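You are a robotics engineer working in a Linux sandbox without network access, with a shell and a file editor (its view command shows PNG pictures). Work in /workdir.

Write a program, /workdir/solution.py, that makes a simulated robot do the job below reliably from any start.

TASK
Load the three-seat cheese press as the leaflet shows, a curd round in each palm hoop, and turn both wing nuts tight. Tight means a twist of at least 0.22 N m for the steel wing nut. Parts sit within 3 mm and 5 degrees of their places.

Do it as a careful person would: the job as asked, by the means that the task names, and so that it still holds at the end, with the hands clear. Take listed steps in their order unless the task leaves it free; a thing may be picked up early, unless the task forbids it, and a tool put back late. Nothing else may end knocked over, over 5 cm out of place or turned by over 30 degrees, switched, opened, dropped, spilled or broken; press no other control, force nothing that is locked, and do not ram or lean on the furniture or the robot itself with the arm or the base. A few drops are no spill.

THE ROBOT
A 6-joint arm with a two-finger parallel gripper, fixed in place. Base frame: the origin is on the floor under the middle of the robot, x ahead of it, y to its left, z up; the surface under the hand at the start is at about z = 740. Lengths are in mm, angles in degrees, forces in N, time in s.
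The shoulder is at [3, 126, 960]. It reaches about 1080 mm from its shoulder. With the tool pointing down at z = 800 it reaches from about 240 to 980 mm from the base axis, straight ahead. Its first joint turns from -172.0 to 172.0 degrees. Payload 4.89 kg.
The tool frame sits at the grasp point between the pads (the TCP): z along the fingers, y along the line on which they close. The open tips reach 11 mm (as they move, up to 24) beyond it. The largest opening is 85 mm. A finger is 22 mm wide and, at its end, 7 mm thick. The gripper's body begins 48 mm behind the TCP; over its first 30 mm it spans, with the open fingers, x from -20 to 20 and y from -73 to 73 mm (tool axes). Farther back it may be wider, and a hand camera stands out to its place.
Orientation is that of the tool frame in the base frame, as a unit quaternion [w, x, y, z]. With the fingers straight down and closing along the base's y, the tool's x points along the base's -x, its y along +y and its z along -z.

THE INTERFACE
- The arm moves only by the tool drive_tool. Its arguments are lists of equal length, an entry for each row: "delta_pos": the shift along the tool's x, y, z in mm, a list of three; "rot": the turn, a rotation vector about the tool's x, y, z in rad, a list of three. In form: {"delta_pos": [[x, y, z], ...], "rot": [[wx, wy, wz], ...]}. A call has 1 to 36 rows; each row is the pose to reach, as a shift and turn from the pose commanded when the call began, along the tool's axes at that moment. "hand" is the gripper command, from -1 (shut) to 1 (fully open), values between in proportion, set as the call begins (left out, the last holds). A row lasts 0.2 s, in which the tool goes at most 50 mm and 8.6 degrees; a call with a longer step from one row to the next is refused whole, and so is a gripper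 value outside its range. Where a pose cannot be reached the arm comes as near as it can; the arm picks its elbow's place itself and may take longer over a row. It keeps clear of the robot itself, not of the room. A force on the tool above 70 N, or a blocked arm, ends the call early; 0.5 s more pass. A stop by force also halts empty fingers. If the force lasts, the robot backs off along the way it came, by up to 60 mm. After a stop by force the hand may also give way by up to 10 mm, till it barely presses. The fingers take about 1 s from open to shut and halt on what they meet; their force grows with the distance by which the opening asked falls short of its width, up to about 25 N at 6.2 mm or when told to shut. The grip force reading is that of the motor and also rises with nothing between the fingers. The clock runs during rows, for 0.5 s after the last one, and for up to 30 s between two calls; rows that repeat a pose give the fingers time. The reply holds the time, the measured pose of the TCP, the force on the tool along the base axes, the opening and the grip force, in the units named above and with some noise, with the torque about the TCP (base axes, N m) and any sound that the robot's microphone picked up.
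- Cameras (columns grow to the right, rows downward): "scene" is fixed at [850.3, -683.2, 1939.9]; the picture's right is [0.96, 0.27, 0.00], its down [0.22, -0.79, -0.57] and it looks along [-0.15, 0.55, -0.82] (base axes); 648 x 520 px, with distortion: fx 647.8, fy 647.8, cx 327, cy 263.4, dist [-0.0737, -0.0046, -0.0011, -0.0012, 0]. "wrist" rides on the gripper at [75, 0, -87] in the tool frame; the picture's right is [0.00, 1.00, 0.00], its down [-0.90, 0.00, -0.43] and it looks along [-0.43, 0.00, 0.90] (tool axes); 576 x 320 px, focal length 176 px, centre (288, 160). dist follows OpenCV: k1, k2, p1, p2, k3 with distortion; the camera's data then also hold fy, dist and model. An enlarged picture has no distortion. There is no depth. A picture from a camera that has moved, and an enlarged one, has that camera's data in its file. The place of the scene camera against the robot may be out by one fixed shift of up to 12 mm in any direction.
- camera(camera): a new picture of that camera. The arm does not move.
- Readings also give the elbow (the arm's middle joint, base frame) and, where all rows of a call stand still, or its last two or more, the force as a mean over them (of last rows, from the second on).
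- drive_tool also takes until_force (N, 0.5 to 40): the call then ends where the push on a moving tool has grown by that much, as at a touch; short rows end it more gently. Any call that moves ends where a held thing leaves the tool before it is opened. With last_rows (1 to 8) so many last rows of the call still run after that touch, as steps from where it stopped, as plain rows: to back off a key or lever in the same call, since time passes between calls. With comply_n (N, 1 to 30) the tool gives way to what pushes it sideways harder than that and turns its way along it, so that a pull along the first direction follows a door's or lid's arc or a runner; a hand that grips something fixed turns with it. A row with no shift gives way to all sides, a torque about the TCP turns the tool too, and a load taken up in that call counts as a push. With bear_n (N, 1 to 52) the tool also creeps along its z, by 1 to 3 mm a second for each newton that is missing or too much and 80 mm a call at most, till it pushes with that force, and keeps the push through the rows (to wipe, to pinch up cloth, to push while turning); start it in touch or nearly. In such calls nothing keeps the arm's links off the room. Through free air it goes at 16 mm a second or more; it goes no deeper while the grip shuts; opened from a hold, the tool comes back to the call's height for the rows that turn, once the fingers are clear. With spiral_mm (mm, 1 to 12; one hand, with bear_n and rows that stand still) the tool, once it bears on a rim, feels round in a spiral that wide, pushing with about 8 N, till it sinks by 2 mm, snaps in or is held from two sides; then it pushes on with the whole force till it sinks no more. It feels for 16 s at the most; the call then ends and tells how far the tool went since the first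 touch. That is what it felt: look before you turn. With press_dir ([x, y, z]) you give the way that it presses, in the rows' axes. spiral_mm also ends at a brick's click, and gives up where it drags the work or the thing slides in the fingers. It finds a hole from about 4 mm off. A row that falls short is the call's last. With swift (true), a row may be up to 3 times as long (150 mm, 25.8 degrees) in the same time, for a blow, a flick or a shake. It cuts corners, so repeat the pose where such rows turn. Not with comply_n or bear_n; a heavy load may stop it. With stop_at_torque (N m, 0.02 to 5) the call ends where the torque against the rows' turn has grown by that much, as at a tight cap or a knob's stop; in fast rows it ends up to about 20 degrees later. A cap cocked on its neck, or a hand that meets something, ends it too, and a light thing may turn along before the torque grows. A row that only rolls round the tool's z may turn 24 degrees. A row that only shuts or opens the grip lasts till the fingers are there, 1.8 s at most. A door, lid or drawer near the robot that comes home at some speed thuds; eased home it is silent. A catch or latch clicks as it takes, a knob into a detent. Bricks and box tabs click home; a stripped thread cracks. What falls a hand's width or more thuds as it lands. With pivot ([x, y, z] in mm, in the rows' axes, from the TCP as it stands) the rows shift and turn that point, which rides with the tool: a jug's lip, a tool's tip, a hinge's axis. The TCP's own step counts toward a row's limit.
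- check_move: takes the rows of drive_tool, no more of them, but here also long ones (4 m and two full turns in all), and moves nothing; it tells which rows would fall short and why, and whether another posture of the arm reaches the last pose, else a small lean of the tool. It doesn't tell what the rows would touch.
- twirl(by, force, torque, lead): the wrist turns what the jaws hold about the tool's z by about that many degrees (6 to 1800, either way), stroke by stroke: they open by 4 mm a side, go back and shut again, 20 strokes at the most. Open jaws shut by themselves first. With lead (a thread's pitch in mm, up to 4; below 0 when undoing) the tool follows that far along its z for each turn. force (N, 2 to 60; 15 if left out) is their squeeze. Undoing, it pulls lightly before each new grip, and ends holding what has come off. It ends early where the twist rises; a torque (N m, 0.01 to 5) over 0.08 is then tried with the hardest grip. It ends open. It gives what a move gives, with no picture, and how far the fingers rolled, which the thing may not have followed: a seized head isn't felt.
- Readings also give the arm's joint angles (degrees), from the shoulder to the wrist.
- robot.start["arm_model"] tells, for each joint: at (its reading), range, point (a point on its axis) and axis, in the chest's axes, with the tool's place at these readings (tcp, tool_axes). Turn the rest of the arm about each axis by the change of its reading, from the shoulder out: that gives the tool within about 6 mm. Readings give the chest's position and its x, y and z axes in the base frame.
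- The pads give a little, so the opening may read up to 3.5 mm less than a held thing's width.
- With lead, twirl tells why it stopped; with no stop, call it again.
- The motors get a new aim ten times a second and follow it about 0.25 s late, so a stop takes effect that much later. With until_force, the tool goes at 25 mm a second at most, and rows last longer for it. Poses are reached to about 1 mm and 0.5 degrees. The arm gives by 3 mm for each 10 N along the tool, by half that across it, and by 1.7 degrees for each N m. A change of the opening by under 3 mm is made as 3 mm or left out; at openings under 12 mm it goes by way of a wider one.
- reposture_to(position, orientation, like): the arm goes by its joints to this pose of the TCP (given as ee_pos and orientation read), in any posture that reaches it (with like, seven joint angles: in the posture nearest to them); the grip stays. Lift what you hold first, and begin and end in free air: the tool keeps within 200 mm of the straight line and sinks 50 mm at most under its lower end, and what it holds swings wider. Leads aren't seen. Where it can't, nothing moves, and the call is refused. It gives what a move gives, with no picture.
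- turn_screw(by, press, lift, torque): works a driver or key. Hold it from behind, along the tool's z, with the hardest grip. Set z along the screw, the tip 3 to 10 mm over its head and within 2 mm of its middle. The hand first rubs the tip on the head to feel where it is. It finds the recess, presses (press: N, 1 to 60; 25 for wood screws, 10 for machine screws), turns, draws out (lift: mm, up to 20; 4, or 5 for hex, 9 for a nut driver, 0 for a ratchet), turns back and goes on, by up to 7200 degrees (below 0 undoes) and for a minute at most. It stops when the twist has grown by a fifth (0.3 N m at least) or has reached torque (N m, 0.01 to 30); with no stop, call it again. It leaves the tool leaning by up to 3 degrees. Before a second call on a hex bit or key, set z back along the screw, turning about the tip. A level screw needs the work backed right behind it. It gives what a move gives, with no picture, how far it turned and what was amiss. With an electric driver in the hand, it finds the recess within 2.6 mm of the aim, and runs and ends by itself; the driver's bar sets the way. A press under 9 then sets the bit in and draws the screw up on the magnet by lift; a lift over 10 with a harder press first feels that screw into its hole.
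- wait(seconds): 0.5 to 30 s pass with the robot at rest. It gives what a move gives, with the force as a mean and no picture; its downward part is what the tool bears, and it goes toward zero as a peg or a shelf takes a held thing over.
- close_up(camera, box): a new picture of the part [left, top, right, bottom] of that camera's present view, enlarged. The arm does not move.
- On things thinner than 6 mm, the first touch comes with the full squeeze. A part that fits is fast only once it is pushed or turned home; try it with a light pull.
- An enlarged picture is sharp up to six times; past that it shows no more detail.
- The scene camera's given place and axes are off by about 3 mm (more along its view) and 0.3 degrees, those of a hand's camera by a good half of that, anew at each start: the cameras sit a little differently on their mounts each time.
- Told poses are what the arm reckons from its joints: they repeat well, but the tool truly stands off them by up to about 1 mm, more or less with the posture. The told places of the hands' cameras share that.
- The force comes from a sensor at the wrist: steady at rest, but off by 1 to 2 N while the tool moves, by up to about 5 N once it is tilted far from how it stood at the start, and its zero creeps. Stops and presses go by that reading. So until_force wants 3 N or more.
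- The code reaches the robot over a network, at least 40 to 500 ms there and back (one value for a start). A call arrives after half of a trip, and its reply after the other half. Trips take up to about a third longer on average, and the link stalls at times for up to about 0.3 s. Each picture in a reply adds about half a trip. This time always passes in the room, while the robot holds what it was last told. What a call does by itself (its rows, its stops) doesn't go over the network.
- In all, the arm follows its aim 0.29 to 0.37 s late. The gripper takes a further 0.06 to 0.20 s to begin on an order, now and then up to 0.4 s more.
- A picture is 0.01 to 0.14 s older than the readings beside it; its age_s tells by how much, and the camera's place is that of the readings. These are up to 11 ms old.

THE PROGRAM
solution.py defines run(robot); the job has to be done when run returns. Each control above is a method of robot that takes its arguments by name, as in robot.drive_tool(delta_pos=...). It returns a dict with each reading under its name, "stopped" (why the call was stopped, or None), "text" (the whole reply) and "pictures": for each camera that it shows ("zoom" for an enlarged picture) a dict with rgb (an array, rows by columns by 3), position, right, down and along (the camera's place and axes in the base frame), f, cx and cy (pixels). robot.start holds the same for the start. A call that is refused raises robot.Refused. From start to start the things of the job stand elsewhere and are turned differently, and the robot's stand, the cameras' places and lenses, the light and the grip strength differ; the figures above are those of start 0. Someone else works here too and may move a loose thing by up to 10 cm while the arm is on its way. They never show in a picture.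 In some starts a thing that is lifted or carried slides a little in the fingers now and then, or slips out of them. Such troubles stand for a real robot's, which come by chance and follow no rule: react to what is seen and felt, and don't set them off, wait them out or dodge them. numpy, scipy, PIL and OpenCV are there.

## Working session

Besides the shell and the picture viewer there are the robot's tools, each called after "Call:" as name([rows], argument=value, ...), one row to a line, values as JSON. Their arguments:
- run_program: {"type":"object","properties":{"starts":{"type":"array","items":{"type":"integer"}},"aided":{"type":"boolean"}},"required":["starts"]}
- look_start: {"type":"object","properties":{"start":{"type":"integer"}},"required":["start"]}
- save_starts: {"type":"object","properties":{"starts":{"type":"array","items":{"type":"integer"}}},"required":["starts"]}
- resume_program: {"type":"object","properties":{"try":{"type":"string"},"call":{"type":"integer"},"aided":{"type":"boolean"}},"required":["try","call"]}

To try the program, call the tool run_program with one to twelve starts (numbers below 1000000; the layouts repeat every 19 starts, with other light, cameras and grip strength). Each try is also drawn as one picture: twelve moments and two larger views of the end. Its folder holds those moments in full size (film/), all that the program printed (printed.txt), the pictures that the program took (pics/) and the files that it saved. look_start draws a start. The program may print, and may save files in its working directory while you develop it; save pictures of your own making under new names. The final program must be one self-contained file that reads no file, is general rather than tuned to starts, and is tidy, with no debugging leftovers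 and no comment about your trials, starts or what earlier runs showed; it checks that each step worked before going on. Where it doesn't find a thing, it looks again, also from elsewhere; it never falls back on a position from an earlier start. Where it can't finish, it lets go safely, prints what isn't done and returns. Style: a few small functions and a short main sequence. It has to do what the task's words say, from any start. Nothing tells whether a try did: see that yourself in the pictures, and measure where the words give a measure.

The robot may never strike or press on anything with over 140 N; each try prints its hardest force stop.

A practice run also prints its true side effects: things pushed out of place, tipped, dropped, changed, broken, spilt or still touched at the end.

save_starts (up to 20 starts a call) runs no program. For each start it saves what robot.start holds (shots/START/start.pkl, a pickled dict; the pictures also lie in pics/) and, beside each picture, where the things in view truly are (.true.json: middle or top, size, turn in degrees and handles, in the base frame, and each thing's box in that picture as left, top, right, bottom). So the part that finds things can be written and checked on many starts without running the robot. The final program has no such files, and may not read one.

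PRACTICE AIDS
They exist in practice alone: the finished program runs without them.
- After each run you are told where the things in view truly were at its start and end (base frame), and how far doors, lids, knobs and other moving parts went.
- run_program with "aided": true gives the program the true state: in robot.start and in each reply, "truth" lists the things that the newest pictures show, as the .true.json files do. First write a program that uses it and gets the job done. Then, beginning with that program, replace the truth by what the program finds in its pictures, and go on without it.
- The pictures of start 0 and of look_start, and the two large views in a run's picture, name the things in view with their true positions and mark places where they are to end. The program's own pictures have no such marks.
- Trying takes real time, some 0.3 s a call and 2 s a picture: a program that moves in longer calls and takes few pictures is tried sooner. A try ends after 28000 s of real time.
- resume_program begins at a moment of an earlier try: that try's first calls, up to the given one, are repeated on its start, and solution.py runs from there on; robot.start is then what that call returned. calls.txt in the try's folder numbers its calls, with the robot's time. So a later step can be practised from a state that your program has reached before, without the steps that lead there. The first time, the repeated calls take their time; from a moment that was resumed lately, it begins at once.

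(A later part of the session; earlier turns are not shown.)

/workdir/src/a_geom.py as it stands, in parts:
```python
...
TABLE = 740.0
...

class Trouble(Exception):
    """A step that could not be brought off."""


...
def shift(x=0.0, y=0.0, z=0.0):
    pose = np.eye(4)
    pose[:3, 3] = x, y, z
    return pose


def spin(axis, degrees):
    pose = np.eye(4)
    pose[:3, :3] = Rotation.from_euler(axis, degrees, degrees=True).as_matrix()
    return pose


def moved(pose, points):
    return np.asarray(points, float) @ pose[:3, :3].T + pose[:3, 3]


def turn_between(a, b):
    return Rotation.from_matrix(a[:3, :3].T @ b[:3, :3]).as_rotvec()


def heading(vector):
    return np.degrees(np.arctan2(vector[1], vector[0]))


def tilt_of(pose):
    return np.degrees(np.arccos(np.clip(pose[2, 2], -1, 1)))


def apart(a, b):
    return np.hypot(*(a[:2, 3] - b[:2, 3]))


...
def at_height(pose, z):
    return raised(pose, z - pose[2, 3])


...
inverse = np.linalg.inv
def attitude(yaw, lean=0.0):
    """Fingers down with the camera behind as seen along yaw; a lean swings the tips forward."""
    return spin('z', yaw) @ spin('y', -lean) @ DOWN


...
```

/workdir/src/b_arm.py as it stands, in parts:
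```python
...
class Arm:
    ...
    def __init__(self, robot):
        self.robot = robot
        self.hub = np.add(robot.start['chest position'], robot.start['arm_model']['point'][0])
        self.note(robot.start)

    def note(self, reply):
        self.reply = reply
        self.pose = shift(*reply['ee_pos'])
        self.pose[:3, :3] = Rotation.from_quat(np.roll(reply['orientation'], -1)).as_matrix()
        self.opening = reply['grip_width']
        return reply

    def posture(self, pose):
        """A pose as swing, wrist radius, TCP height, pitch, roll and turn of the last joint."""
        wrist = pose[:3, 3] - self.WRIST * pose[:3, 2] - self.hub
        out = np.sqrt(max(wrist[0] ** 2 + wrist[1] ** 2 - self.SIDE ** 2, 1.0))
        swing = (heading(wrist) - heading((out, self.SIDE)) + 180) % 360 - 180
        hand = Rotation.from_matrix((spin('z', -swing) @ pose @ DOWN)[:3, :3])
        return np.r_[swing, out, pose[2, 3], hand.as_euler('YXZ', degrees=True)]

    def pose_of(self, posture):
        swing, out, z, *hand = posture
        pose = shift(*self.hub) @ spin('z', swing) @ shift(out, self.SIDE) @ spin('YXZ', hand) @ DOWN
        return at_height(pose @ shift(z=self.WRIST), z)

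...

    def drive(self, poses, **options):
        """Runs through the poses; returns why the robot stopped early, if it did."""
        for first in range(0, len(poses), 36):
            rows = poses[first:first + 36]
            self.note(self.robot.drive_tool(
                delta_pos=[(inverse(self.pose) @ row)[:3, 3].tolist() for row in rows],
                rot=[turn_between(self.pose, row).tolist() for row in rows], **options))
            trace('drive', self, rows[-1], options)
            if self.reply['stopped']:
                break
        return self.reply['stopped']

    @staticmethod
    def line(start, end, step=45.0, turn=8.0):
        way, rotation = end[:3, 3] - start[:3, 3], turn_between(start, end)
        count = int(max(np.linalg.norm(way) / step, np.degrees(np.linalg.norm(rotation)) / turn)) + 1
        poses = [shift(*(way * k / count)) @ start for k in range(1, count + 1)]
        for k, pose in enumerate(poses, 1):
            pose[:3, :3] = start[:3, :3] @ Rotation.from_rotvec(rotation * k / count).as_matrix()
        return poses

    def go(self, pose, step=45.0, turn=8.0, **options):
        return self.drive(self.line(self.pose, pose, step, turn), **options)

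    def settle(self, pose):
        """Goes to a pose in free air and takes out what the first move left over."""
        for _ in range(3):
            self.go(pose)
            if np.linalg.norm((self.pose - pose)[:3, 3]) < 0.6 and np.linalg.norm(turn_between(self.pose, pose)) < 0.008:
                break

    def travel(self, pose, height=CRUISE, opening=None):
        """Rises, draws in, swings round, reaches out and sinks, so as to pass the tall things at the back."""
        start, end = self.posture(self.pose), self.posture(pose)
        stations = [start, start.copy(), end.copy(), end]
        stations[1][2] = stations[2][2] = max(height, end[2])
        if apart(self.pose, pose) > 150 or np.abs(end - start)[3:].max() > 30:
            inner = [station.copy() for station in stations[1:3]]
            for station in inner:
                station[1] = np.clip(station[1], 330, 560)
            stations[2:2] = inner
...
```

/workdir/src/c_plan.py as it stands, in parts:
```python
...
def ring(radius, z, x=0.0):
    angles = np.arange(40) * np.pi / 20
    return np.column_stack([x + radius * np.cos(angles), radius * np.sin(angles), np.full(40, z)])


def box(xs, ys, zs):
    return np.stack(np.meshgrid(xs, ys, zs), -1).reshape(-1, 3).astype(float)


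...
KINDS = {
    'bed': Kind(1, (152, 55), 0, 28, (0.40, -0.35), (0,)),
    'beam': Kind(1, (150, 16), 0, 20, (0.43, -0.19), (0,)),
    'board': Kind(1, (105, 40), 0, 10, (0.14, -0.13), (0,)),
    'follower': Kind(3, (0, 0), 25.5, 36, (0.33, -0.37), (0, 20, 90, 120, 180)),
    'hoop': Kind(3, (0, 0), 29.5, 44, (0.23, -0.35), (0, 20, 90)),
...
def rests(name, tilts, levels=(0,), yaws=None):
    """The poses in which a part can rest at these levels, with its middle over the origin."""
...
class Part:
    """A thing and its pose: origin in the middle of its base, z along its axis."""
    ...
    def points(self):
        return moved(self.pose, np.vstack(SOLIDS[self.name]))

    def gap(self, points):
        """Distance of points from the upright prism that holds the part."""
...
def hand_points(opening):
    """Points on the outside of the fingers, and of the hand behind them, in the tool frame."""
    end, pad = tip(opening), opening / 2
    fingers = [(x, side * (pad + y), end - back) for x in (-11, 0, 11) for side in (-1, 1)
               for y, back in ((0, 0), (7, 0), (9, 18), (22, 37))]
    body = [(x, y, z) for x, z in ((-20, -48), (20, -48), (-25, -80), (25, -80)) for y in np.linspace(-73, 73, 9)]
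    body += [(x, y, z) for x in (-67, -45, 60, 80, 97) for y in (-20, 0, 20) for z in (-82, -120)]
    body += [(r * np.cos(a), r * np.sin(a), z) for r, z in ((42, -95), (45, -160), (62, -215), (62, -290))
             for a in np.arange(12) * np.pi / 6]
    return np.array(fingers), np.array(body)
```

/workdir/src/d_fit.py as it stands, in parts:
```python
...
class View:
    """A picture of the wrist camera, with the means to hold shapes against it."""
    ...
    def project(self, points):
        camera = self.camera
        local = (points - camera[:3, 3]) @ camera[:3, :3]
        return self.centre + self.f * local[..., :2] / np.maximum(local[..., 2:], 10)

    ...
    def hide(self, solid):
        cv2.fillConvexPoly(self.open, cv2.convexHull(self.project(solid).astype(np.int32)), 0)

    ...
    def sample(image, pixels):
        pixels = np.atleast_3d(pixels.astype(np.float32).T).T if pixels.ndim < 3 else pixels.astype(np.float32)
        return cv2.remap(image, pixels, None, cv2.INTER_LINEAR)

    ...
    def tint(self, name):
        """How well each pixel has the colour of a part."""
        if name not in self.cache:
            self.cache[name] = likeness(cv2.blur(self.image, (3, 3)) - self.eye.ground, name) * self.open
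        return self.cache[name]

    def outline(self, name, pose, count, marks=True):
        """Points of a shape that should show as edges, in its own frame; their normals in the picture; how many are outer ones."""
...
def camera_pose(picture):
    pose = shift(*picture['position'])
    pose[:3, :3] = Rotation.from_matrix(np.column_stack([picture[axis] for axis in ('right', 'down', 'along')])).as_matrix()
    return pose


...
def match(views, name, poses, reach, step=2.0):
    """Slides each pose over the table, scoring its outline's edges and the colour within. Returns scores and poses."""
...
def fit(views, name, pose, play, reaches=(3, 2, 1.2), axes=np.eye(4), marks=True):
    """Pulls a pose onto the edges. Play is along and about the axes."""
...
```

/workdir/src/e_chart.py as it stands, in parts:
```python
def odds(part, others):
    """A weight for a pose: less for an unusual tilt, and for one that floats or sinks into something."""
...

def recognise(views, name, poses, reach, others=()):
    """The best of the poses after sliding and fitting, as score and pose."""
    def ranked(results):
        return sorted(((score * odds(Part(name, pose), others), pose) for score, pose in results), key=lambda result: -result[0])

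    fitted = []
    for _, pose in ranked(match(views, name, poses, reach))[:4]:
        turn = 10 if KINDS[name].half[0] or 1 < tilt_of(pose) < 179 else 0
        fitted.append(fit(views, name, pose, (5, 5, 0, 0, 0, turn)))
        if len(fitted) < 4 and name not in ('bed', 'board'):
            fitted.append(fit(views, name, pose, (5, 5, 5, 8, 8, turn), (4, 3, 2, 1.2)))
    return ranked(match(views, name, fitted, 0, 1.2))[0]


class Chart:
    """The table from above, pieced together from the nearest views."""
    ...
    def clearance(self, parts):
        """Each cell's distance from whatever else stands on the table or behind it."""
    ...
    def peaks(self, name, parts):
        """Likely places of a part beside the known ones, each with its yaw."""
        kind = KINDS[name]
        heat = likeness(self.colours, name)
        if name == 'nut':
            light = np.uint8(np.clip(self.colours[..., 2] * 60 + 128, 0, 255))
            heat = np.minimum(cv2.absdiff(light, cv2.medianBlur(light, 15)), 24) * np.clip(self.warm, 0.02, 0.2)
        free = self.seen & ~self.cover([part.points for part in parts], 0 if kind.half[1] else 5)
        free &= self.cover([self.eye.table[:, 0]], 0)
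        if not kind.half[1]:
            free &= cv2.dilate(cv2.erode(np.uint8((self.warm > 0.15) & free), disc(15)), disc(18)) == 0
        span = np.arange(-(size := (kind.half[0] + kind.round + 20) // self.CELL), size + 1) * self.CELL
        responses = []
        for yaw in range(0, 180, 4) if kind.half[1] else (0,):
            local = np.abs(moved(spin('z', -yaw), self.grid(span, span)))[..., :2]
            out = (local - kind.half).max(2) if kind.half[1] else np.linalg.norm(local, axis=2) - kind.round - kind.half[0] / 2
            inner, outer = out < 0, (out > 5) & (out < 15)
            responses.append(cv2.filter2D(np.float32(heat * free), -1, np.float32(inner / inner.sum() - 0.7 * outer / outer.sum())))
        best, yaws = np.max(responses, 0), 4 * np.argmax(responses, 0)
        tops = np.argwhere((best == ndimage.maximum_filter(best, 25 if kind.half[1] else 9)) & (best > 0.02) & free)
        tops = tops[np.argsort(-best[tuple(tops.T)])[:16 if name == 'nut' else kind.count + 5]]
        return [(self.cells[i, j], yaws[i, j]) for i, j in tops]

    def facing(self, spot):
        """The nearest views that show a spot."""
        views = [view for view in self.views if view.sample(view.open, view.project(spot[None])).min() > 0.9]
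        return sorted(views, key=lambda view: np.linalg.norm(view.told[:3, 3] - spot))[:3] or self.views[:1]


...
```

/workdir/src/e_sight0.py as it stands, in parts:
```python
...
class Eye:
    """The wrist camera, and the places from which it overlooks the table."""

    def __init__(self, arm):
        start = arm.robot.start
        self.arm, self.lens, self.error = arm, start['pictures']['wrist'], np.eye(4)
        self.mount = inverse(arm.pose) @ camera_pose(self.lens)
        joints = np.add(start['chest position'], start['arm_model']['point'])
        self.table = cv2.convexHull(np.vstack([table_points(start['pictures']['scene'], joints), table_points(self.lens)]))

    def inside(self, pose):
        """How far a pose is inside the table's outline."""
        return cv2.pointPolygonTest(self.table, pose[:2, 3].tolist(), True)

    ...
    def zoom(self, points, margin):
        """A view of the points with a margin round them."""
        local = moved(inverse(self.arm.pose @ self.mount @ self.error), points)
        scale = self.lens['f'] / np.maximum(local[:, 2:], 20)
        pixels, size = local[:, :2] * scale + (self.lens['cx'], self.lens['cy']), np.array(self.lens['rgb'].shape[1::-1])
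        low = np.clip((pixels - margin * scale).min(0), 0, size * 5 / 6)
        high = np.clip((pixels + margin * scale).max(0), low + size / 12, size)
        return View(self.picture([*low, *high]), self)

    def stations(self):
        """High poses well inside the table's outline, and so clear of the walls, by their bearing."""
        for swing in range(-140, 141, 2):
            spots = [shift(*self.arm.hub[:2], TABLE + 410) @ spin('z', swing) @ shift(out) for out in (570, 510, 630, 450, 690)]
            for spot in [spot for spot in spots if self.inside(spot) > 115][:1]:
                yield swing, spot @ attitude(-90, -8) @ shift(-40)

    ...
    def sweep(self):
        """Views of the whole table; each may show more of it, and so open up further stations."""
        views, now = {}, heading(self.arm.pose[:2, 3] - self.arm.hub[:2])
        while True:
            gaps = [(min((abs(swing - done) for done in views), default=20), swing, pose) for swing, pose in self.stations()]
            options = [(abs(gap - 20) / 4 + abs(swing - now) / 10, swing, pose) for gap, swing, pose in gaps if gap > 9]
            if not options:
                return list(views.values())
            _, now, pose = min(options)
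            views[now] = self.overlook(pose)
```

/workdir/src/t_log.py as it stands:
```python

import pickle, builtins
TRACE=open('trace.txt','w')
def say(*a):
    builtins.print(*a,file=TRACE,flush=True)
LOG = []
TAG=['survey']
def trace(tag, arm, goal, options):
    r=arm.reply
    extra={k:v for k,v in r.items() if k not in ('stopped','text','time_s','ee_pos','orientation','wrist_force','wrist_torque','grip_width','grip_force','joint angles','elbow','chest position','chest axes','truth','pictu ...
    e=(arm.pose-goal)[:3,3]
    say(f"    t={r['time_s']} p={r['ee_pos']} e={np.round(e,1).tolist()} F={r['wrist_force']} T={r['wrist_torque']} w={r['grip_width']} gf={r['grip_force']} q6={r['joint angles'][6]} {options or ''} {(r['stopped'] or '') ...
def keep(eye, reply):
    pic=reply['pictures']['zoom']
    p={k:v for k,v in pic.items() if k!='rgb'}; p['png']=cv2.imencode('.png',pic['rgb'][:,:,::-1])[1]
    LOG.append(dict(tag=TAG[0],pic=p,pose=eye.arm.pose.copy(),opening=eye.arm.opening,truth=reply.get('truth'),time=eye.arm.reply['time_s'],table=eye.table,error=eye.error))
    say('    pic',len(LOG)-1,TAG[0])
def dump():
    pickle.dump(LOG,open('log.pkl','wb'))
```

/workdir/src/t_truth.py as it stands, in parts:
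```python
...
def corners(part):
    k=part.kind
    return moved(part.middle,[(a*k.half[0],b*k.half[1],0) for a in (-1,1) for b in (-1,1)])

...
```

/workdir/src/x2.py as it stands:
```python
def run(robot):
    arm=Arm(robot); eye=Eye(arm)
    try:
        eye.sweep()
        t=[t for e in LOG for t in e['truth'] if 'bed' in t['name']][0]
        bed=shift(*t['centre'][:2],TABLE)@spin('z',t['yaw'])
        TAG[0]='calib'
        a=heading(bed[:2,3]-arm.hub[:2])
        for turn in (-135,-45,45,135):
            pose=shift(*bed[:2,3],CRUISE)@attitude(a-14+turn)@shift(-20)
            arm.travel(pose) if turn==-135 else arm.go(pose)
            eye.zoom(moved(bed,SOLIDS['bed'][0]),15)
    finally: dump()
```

```bash
cd /workdir; mkdir -p old; cp src/*.py old/; rm src/e_job.py src/t_truth.py src/x1.py src/x2.py src/e_sight0.py
python3 - <<'E'
s=open('/workdir/src/a_geom.py').read()
s=s.replace('''class Trouble(Exception):
    """A step that could not be brought off."""
''','''class Mishap(Exception):
    """Something went amiss; the step is worth another try."""


class Trouble(Exception):
    """A step that could not be brought off."""
''')
open('/workdir/src/a_geom.py','w').write(s)
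s=open('/workdir/src/c_plan.py').read()
s=s.replace("for y in np.linspace(-73, 73, 9)]","for y in np.linspace(-1, 1, 9) * (63 + opening / 8)]")
open('/workdir/src/c_plan.py','w').write(s)
s=open('/workdir/src/b_arm.py').read()
a=s.index('    def drive(')
s=s[:a]+'''    def drive(self, poses, **options):
        """Runs through the poses; tells whether a stop that was asked for came."""
        for first in range(0, len(poses), 36):
            rows = poses[first:first + 36]
            stop = self.note(self.robot.drive_tool(
                delta_pos=[(inverse(self.pose) @ row)[:3, 3].tolist() for row in rows],
                rot=[turn_between(self.pose, row).tolist() for row in rows], **options))['stopped']
            trace('drive', self, rows[-1], options)  #dbg
            if stop and 'left the tool' in stop:
                self.held = None
                raise Mishap(stop)
            if stop and not options.keys() - {'hand'}:
                raise Mishap(stop)
            if stop:
                return True
        return False

    @staticmethod
    def line(start, end, step=45.0, turn=8.0):
        way, rotation = end[:3, 3] - start[:3, 3], turn_between(start, end)
        count = int(max(np.linalg.norm(way) / step, np.degrees(np.linalg.norm(rotation)) / turn)) + 1
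        poses = [shift(*(way * k / count)) @ start for k in range(1, count + 1)]
        for k, pose in enumerate(poses, 1):
            pose[:3, :3] = start[:3, :3] @ Rotation.from_rotvec(rotation * k / count).as_matrix()
        return poses

    def go(self, pose, step=40.0):
        self.drive(self.line(self.pose, pose, step))

    def route(self, pose, height, reach=560):
        """Poses at a height from over the hand to over a pose; on the way the wrist draws in to a reach."""
        stations = [self.posture(at_height(end, height)) for end in (self.pose, self.pose, pose, pose)]
        for station in stations[1:3]:
            station[1] = np.clip(station[1], 300, reach)
        poses = [at_height(self.pose, height)]
        for a, b in zip(stations, stations[1:]):
            count = int(np.abs((b - a) / (1.2, 15, 15, 2, 2, 3)).max() + 0.9)
            poses += [self.pose_of(a + (b - a) * k / count) for k in range(1, count + 1)]
        return poses + [at_height(pose, height)]

    def follow(self, route, pose, step=42.0, opening=None):
        """Rises to a route, follows it and sinks to a pose, without cutting those two corners."""
        rows = self.line(self.pose, route[0], step) + route[:1]
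        for here, ahead in zip(route, route[1:]):
            if len(self.line(rows[-1], ahead, step, 7.5)) > 1:
                rows += self.line(rows[-1], here, step)
        rows += self.line(rows[-1], route[-1], step) + self.line(route[-1], route[-1]) + self.line(route[-1], pose, step)
        self.drive(rows, **({} if opening is None else {'hand': opening / 42.5 - 1}))

    def grip(self, opening):
        self.drive([self.pose] * 2, hand=opening / 42.5 - 1)

    def lower(self, pose, slow_at, force=4.0):
        """Sinks to a pose, creeping near the given heights; tells whether something was touched."""
        heights = [self.pose[2, 3]]
        while heights[-1] > pose[2, 3]:
            near = min(abs(heights[-1] - 1 - z) for z in slow_at)
            heights.append(max(heights[-1] - np.clip(near / 2, 1.2, 5.0), pose[2, 3]))
        return self.drive([at_height(pose, z) for z in heights[1:] or heights], until_force=force)
'''
s=s.replace("        self.note(robot.start)\n","        self.held = None\n        self.note(robot.start)\n")
open('/workdir/src/b_arm.py','w').write(s)
E
cat > src/f_sight.py <<'E'

# ---------------------------------------------------------------- looking

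def table_points(picture, joints=()):
    """Points of the blue table top that a picture shows, leaving out the robot's blue joint caps."""
    camera, centre = camera_pose(picture), (picture['cx'], picture['cy'])
    light = np.log(cv2.blur(picture['rgb'].astype(np.float32), (5, 5)) + 10)
    blue = light[..., 2] - light[..., 0]
    mask = np.uint8(blue > max(0.4 * np.percentile(blue, 90), 0.1))
    for joint in joints:
        joint = moved(inverse(camera), joint)
        scale = picture['f'] / max(joint[2], 200)
        cv2.circle(mask, np.int32(centre + scale * joint[:2]), int(200 * scale), 0, -1)
    labels, _ = ndimage.label(cv2.morphologyEx(mask, cv2.MORPH_OPEN, np.ones((7, 7))))
    pixels = np.argwhere(labels == np.bincount(labels[labels > 0], minlength=2)[1:].argmax() + 1)[:, ::-1]
    rays = np.column_stack([(pixels - centre) / picture['f'], np.ones(len(pixels))]) @ camera[:3, :3].T
    return np.float32(camera[:2, 3] + rays[:, :2] * (TABLE - camera[2, 3]) / np.minimum(rays[:, 2:], -0.2))


class Eye:
    """The wrist camera, and the places from which it overlooks the table."""

    def __init__(self, arm):
        start = arm.robot.start
        self.arm, self.lens = arm, start['pictures']['wrist']
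        self.mount, self.error, self.ground = inverse(arm.pose) @ camera_pose(self.lens), np.eye(4), None
        joints = np.add(start['chest position'], start['arm_model']['point'])
        self.table = cv2.convexHull(np.vstack([table_points(start['pictures']['scene'], joints), table_points(self.lens)]))

    def inside(self, pose):
        """How far a pose is inside the table's outline."""
        return cv2.pointPolygonTest(self.table, pose[:2, 3].tolist(), True)

    def picture(self, window):
        reply = self.arm.robot.close_up(camera='wrist', box=[int(round(edge)) for edge in window])
        keep(self, reply)  #dbg
        return reply['pictures']['zoom']

    def zoom(self, points, margin):
        """A view of the points with a margin round them."""
        local = moved(inverse(self.arm.pose @ self.mount @ self.error), points)
        scale = self.lens['f'] / np.maximum(local[:, 2:], 20)
        pixels, size = local[:, :2] * scale + (self.lens['cx'], self.lens['cy']), np.array(self.lens['rgb'].shape[1::-1])
        low = np.clip((pixels - margin * scale).min(0), 0, size * 5 / 6)
        high = np.clip((pixels + margin * scale).max(0), low + size / 12, size)
        return View(self.picture([*low, *high]), self)

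    def stations(self):
        """High poses well inside the table's outline, and so clear of the walls, by their bearing."""
        for swing in range(-140, 141, 2):
            spots = [shift(*self.arm.hub[:2], TABLE + 410) @ spin('z', swing) @ shift(out) for out in (570, 510, 630, 450, 690)]
            for spot in [spot for spot in spots if self.inside(spot) > 115][:1]:
                yield swing, spot @ attitude(-90, -8) @ shift(-40)

    def sweep(self, spacing=20):
        """Views of the whole table; each may show more of it, and so open up further stations."""
        views, now = {}, heading(self.arm.pose[:2, 3] - self.arm.hub[:2])
        while True:
            gaps = [(min((abs(swing - done) for done in views), default=spacing), swing, pose) for swing, pose in self.stations()]
            options = [(abs(gap - spacing) / 4 + abs(swing - now) / 10, swing, pose) for gap, swing, pose in gaps if gap > spacing / 2]
            if not options:
                break
            _, now, pose = min(options)
            self.arm.follow(self.arm.route(pose, pose[2, 3], 700), pose, opening=85)
            TAG[0] = 'survey'  #dbg
            picture = self.picture([140, 0, 500, 185])
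            self.table = cv2.convexHull(np.vstack([self.table[:, 0], table_points(picture)]))
            views[now] = View(picture, self)
        if not views:
            raise Trouble('the table is not to be seen')
        return list(views.values())


class Sight:
    """Finds the parts and keeps track of them."""

    def __init__(self, arm):
        self.arm, self.eye, self.parts = arm, Eye(arm), []

    def named(self, name):
        return [part for part in self.parts if part.name == name]

    def beside(self, part):
        return [other for other in self.parts if other is not part]

    def survey(self):
        """Finds all the parts and the tall things round them; with parts missing, looks again from other places."""
        for spacing in (20, 13):
            self.chart, self.parts = Chart(self.eye.sweep(spacing)), []
            for name, kind in KINDS.items():
                self.find(self.chart, name, kind.count, kind.tilts[:1], self.named('board') if name == 'curd' else [])
            if len(self.parts) == sum(kind.count for kind in KINDS.values()):
                break
        self.clearance = self.chart.clearance(self.parts)

    def find(self, chart, name, count, tilts, supports):
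        """Adds up to so many further parts of a kind, on the table or on the supports; returns them."""
        tries = [(spot, rests(name, tilts, yaws=yaw + np.arange(-3, 4, 1.5) if KINDS[name].half[1] else None), 14)
                 for spot, yaw in chart.peaks(name, self.parts)]
        for support in supports:
            tiles = box(*(np.arange(-200, 201, 50),) * 2, (0,)) + support.middle[:3, 3]
            poses = rests(name, tilts, (support.points[:, 2].max() - TABLE,)) + rests(name, (20,))
            tries += [(spot, poses, 25) for spot in tiles[support.gap(tiles) < 35] if chart.facing(spot)]
        coarse = []
        for spot, poses, reach in tries:
            results = match(chart.facing(spot), name, [shift(*spot[:2]) @ pose for pose in poses], reach)
            coarse += [(score, pose, spot) for score, pose in ranked(name, results, self.parts)[:1]]
        fine = [recognise(chart.facing(spot), name, [pose], 2, self.parts)
                for _, pose, spot in sorted(coarse, key=lambda result: -result[0])[:count + 4]]
        found = []
        for score, pose in ranked(name, fine):
            part = Part(name, pose)
            twins = [other for other in self.named(name) if np.linalg.norm((other.middle - part.middle)[:3, 3]) < 20]
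            if score > 0.33 and len(found) < count and not twins:
                say('  found', name, round(score, 2), np.round(pose[:3, 3], 1), round(tilt_of(pose)))  #dbg
                found.append(part)
                self.parts.append(part)
        return found

    def look(self, part, reach, margin=10):
        """Refines a loose part's pose from where the hand is; tells whether it is there."""
        TAG[0] = 'far ' + part.name  #dbg
        view, middle, others = self.eye.zoom(part.points, reach + margin), part.middle, self.beside(part)
        levels = [0] + [other.points[:, 2].max() - TABLE for other in others
                        if other.kind.half[1] and other.gap(at_height(middle, TABLE)[None, :3, 3]) < reach]
        yaws = heading(middle[:, 0]) + np.arange(-6, 7, 2) if part.kind.half[1] else None
        poses = [shift(*middle[:2, 3]) @ pose for pose in rests(part.name, part.kind.tilts, levels, yaws)]
        score, pose = recognise([view], part.name, poses + [part.pose], reach, others)
        say('  look', part.name, round(score, 2), np.round(pose[:3, 3], 1), 'tilt', round(tilt_of(pose)), 'moved', round(apart(pose, part.pose), 1), truth_error(Part(part.name, pose)))  #dbg
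        if score > 0.4:
            part.pose = pose
        return score > 0.4

    def look_at_bed(self, reach=4):
        """Refines the bed's pose, and moves what is loaded along with it; tells whether it is there."""
        bed, = self.named('bed')
        TAG[0] = 'over bed'  #dbg
        view = self.eye.zoom(bed.points, reach + 10)
        loaded = [part for part in self.parts if part.loaded]
        for part in loaded + ([Part(self.arm.held[0].name, self.arm.pose @ self.arm.held[1])] if self.arm.held else []):
            view.hide(part.points)
        pose = fit([view], 'bed', bed.pose, (3, 3, 0, 0, 0, 1))
        score, pose = match([view], 'bed', [pose], 0)[0]
        if score < 0.45:
            score, pose = recognise([view], 'bed', [bed.pose @ spin('z', turn) for turn in np.arange(-reach, reach + 1, 8) / 4], reach)
        say('  bed', round(score, 2), np.round((inverse(bed.pose) @ pose)[:2, 3], 1), round(heading((inverse(bed.pose) @ pose)[:, 0]), 2), truth_error(Part('bed', pose)))  #dbg
        if score < 0.4:
            return False
        change = pose @ inverse(bed.pose)
        for part in loaded + [bed]:
            part.pose = change @ part.pose
        return True

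    def look_in_hand(self):
        """Corrects the held part's place in the fingers, where they leave enough of it in view."""
        part, hold = self.arm.held
        if part.kind.half[0]:
            return
        TAG[0] = 'held ' + part.name  #dbg
        view = self.eye.zoom(Part(part.name, self.arm.pose @ hold).points, 10)
        poses = [fit([view], part.name, self.arm.pose @ shift(z=slid) @ hold, (2, 0.5, 3, 0.5, 1.5, 0), axes=self.arm.pose) for slid in (0, 5)]
        score, pose = max(match([view], part.name, poses, 0, 1.2), key=lambda result: result[0])
        slid = (inverse(self.arm.pose) @ Part(part.name, pose).middle - Part(part.name, hold).middle)[:3, 3]
        say('  held', part.name, round(score, 2), np.round(slid, 1), round(tilt_of(pose), 1), truth_error(Part(part.name, pose)))  #dbg
        if score < 0.3:
            raise Mishap(f'the {part.name} is not in the fingers as it was')
        self.arm.held = part, shift(slid[0], 0, slid[2]) @ hold

    def seated(self, name, pose):
        """The pose of a part that is seen to sit at its place, or None."""
        TAG[0] = 'done ' + name  #dbg
        view = self.eye.zoom(Part(name, pose).points, 12)
        if name == 'curd':
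            share = view.sample(view.tint(name), view.project(moved(pose, np.vstack([ring(6, 30), ring(14, 30)])))).mean()
            say('  seated curd', round(share, 2), truth_error(Part(name, pose)))  #dbg
            return pose if share > 0.5 else None
        score, seen = match([view], name, [fit([view], name, pose, (2, 2, 0, 0, 0, 10 if name == 'nut' else 0))], 0, 1.2)[0]
        free = fit([view], name, seen, (2, 2, 3, 3, 3, 3))
        say('  seated', name, round(score, 2), np.round((seen - pose)[:2, 3], 1), 'free', np.round((free - pose)[:3, 3], 1), round(tilt_of(free), 1), truth_error(Part(name, seen)))  #dbg
        return seen if score > 0.4 and apart(seen, pose) < 3 and tilt_of(free) < 6 else None

    def tall_gap(self, points):
        """Distance of points from the walls and the tall things."""
        cells = np.clip((points[:, :2] - self.chart.low) / Chart.CELL, 0, np.array(self.clearance.shape) - 1)
        return self.clearance[tuple(np.int32(cells).T)]
E
python3 - <<'E'
s=open('/workdir/src/e_chart.py').read()
s=s.replace('''def recognise(views, name, poses, reach, others=()):
    """The best of the poses after sliding and fitting, as score and pose."""
    def ranked(results):
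        return sorted(((score * odds(Part(name, pose), others), pose) for score, pose in results), key=lambda result: -result[0])

''','''def ranked(name, results, others=None):
    """Scores and poses, best first; with the other parts given, weighted by their odds."""
    if others is not None:
        results = [(score * odds(Part(name, pose), others), pose) for score, pose in results]
    return sorted(results, key=lambda result: -result[0])


def recognise(views, name, poses, reach, others=()):
    """The best of the poses after sliding and fitting, as score and pose."""
''').replace("ranked(match(views, name, poses, reach))","ranked(name, match(views, name, poses, reach), others)").replace("ranked(match(views, name, fitted, 0, 1.2))","ranked(name, match(views, name, fitted, 0, 1.2), others)")
s=s.replace("[:3] or self.views[:1]","[:3]").replace("for i, j in tops]","for i, j in tops if self.facing(self.cells[i, j])]")
open('/workdir/src/e_chart.py','w').write(s)
E
cat >> src/t_log.py <<'E'
def truth_error(part):
    T=[t for t in (LOG[-1]['truth'] or []) if part.name in t['name']] if LOG else []
    if not T: return ''
    m=part.middle[:3,3].copy()
    if part.name=='bed': m[2]=805
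    t=min(T,key=lambda t:np.linalg.norm(t['centre']-m))
    return f"ERR {np.round(m-t['centre'],1)} ttilt {t['tilt']}"
E
```

```text
(no output)
```

```bash
cd /workdir; ls; ls src old runs; wc -l src/*; cat src/a_geom.py src/b_arm.py
```

```text
dev.py
ds.py
e1.py
e2.py
e3.py
e4.py
e5.py
e6.py
geo1.py
geo2.py
geo3.py
geo4.py
lib0.py
lib1.py
mont.py
old
ortho.py
pics
runs
shots
solution.py
src
st1.py
start0
t1.py
t10.py
t2.py
t3.py
t4.py
t5.py
t6.py
t7.py
t8.py
t9.py
tmp
old:
a_geom.py
b_arm.py
c_plan.py
d_fit.py
e_chart.py
e_job.py
e_sight0.py
t_log.py
t_truth.py
x1.py
x2.py

runs:
002_start7
003_start1
004_start7
005_start7
006_start7
007_start7
008_start7
009_start7
010_start7
011_start7
012_start26
012_start7
013_start0
013_start1
013_start2
013_start3
013_start4
013_start5
016_start10
016_start12
016_start13
016_start17
016_start18
016_start19
016_start24
016_start43
016_start51
016_start6
016_start8
016_start9

src:
a_geom.py
b_arm.py
c_plan.py
d_fit.py
e_chart.py
f_sight.py
t_log.py
   80 src/a_geom.py
   98 src/b_arm.py
  114 src/c_plan.py
  216 src/d_fit.py
  106 src/e_chart.py
  185 src/f_sight.py
   26 src/t_log.py
  825 total
"""Loads the three-seat cheese press and tightens its wing nuts. Units: mm, degrees, N."""
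from collections import namedtuple
from dataclasses import dataclass

import cv2
import numpy as np
from scipy import ndimage
from scipy.spatial.transform import Rotation

TABLE = 740.0
CRUISE = TABLE + 205
SEATS = (-80.0, 0.0, 80.0)
STUDS = (-130.0, 130.0)
STUD_TOP = 129.3
UP = np.array([0.0, 0.0, 1.0])


class Mishap(Exception):
    """Something went amiss; the step is worth another try."""


class Trouble(Exception):
    """A step that could not be brought off."""


# ---------------------------------------------------------------- poses (4 x 4 matrices)

def shift(x=0.0, y=0.0, z=0.0):
    pose = np.eye(4)
    pose[:3, 3] = x, y, z
    return pose


def spin(axis, degrees):
    pose = np.eye(4)
    pose[:3, :3] = Rotation.from_euler(axis, degrees, degrees=True).as_matrix()
    return pose


def moved(pose, points):
    return np.asarray(points, float) @ pose[:3, :3].T + pose[:3, 3]


def turn_between(a, b):
    return Rotation.from_matrix(a[:3, :3].T @ b[:3, :3]).as_rotvec()


def heading(vector):
    return np.degrees(np.arctan2(vector[1], vector[0]))


def tilt_of(pose):
    return np.degrees(np.arccos(np.clip(pose[2, 2], -1, 1)))


def apart(a, b):
    return np.hypot(*(a[:2, 3] - b[:2, 3]))


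def raised(pose, by):
    return shift(z=by) @ pose


def at_height(pose, z):
    return raised(pose, z - pose[2, 3])


DOWN = spin('y', 180)
inverse = np.linalg.inv


def attitude(yaw, lean=0.0):
    """Fingers down with the camera behind as seen along yaw; a lean swings the tips forward."""
    return spin('z', yaw) @ spin('y', -lean) @ DOWN


def tip(opening):
    """How far the fingertips reach beyond the TCP."""
    return np.sqrt(57.15 ** 2 - (opening / 2 - 4.9) ** 2) - 32.0


# ---------------------------------------------------------------- the arm

class Arm:
    """Straight moves, long moves and the gripper, in the base frame."""
    SIDE, WRIST, OFFSET = 133.7, 242.0, 100.0

    def __init__(self, robot):
        self.robot = robot
        self.hub = np.add(robot.start['chest position'], robot.start['arm_model']['point'][0])
        self.held = None
        self.note(robot.start)

    def note(self, reply):
        self.reply = reply
        self.pose = shift(*reply['ee_pos'])
        self.pose[:3, :3] = Rotation.from_quat(np.roll(reply['orientation'], -1)).as_matrix()
        self.opening = reply['grip_width']
        return reply

    def posture(self, pose):
        """A pose as swing, wrist radius, TCP height, pitch, roll and turn of the last joint."""
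        wrist = pose[:3, 3] - self.WRIST * pose[:3, 2] - self.hub
        out = np.sqrt(max(wrist[0] ** 2 + wrist[1] ** 2 - self.SIDE ** 2, 1.0))
        swing = (heading(wrist) - heading((out, self.SIDE)) + 180) % 360 - 180
        hand = Rotation.from_matrix((spin('z', -swing) @ pose @ DOWN)[:3, :3])
        return np.r_[swing, out, pose[2, 3], hand.as_euler('YXZ', degrees=True)]

    def pose_of(self, posture):
        swing, out, z, *hand = posture
        pose = shift(*self.hub) @ spin('z', swing) @ shift(out, self.SIDE) @ spin('YXZ', hand) @ DOWN
        return at_height(pose @ shift(z=self.WRIST), z)

    def reaches(self, pose):
        swing, out, z, pitch, _, roll = self.posture(pose)
        rise = z - self.WRIST * pose[2, 2] - self.hub[2] + self.OFFSET * np.sin(np.radians(pitch))
        span = np.hypot(out - self.OFFSET * np.cos(np.radians(pitch)), rise)
        return 185 < span < 806 and out > 200 and abs(swing) < 160 and abs(roll) < 171

    def drive(self, poses, **options):
        """Runs through the poses; tells whether a stop that was asked for came."""
        for first in range(0, len(poses), 36):
            rows = poses[first:first + 36]
            stop = self.note(self.robot.drive_tool(
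                delta_pos=[(inverse(self.pose) @ row)[:3, 3].tolist() for row in rows],
                rot=[turn_between(self.pose, row).tolist() for row in rows], **options))['stopped']
            trace('drive', self, rows[-1], options)  #dbg
            if stop and 'left the tool' in stop:
                self.held = None
                raise Mishap(stop)
            if stop and not options.keys() - {'hand'}:
                raise Mishap(stop)
            if stop:
                return True
        return False

    @staticmethod
    def line(start, end, step=45.0, turn=8.0):
        way, rotation = end[:3, 3] - start[:3, 3], turn_between(start, end)
        count = int(max(np.linalg.norm(way) / step, np.degrees(np.linalg.norm(rotation)) / turn)) + 1
        poses = [shift(*(way * k / count)) @ start for k in range(1, count + 1)]
        for k, pose in enumerate(poses, 1):
            pose[:3, :3] = start[:3, :3] @ Rotation.from_rotvec(rotation * k / count).as_matrix()
        return poses

    def go(self, pose, step=40.0):
        self.drive(self.line(self.pose, pose, step))

    def route(self, pose, height, reach=560):
        """Poses at a height from over the hand to over a pose; on the way the wrist draws in to a reach."""
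        stations = [self.posture(at_height(end, height)) for end in (self.pose, self.pose, pose, pose)]
        for station in stations[1:3]:
            station[1] = np.clip(station[1], 300, reach)
        poses = [at_height(self.pose, height)]
        for a, b in zip(stations, stations[1:]):
            count = int(np.abs((b - a) / (1.2, 15, 15, 2, 2, 3)).max() + 0.9)
            poses += [self.pose_of(a + (b - a) * k / count) for k in range(1, count + 1)]
        return poses + [at_height(pose, height)]

    def follow(self, route, pose, step=42.0, opening=None):
        """Rises to a route, follows it and sinks to a pose, without cutting those two corners."""
        rows = self.line(self.pose, route[0], step) + route[:1]
        for here, ahead in zip(route, route[1:]):
            if len(self.line(rows[-1], ahead, step, 7.5)) > 1:
                rows += self.line(rows[-1], here, step)
        rows += self.line(rows[-1], route[-1], step) + self.line(route[-1], route[-1]) + self.line(route[-1], pose, step)
        self.drive(rows, **({} if opening is None else {'hand': opening / 42.5 - 1}))

    def grip(self, opening):
        self.drive([self.pose] * 2, hand=opening / 42.5 - 1)

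    def lower(self, pose, slow_at, force=4.0):
        """Sinks to a pose, creeping near the given heights; tells whether something was touched."""
        heights = [self.pose[2, 3]]
        while heights[-1] > pose[2, 3]:
            near = min(abs(heights[-1] - 1 - z) for z in slow_at)
            heights.append(max(heights[-1] - np.clip(near / 2, 1.2, 5.0), pose[2, 3]))
        return self.drive([at_height(pose, z) for z in heights[1:] or heights], until_force=force)
```

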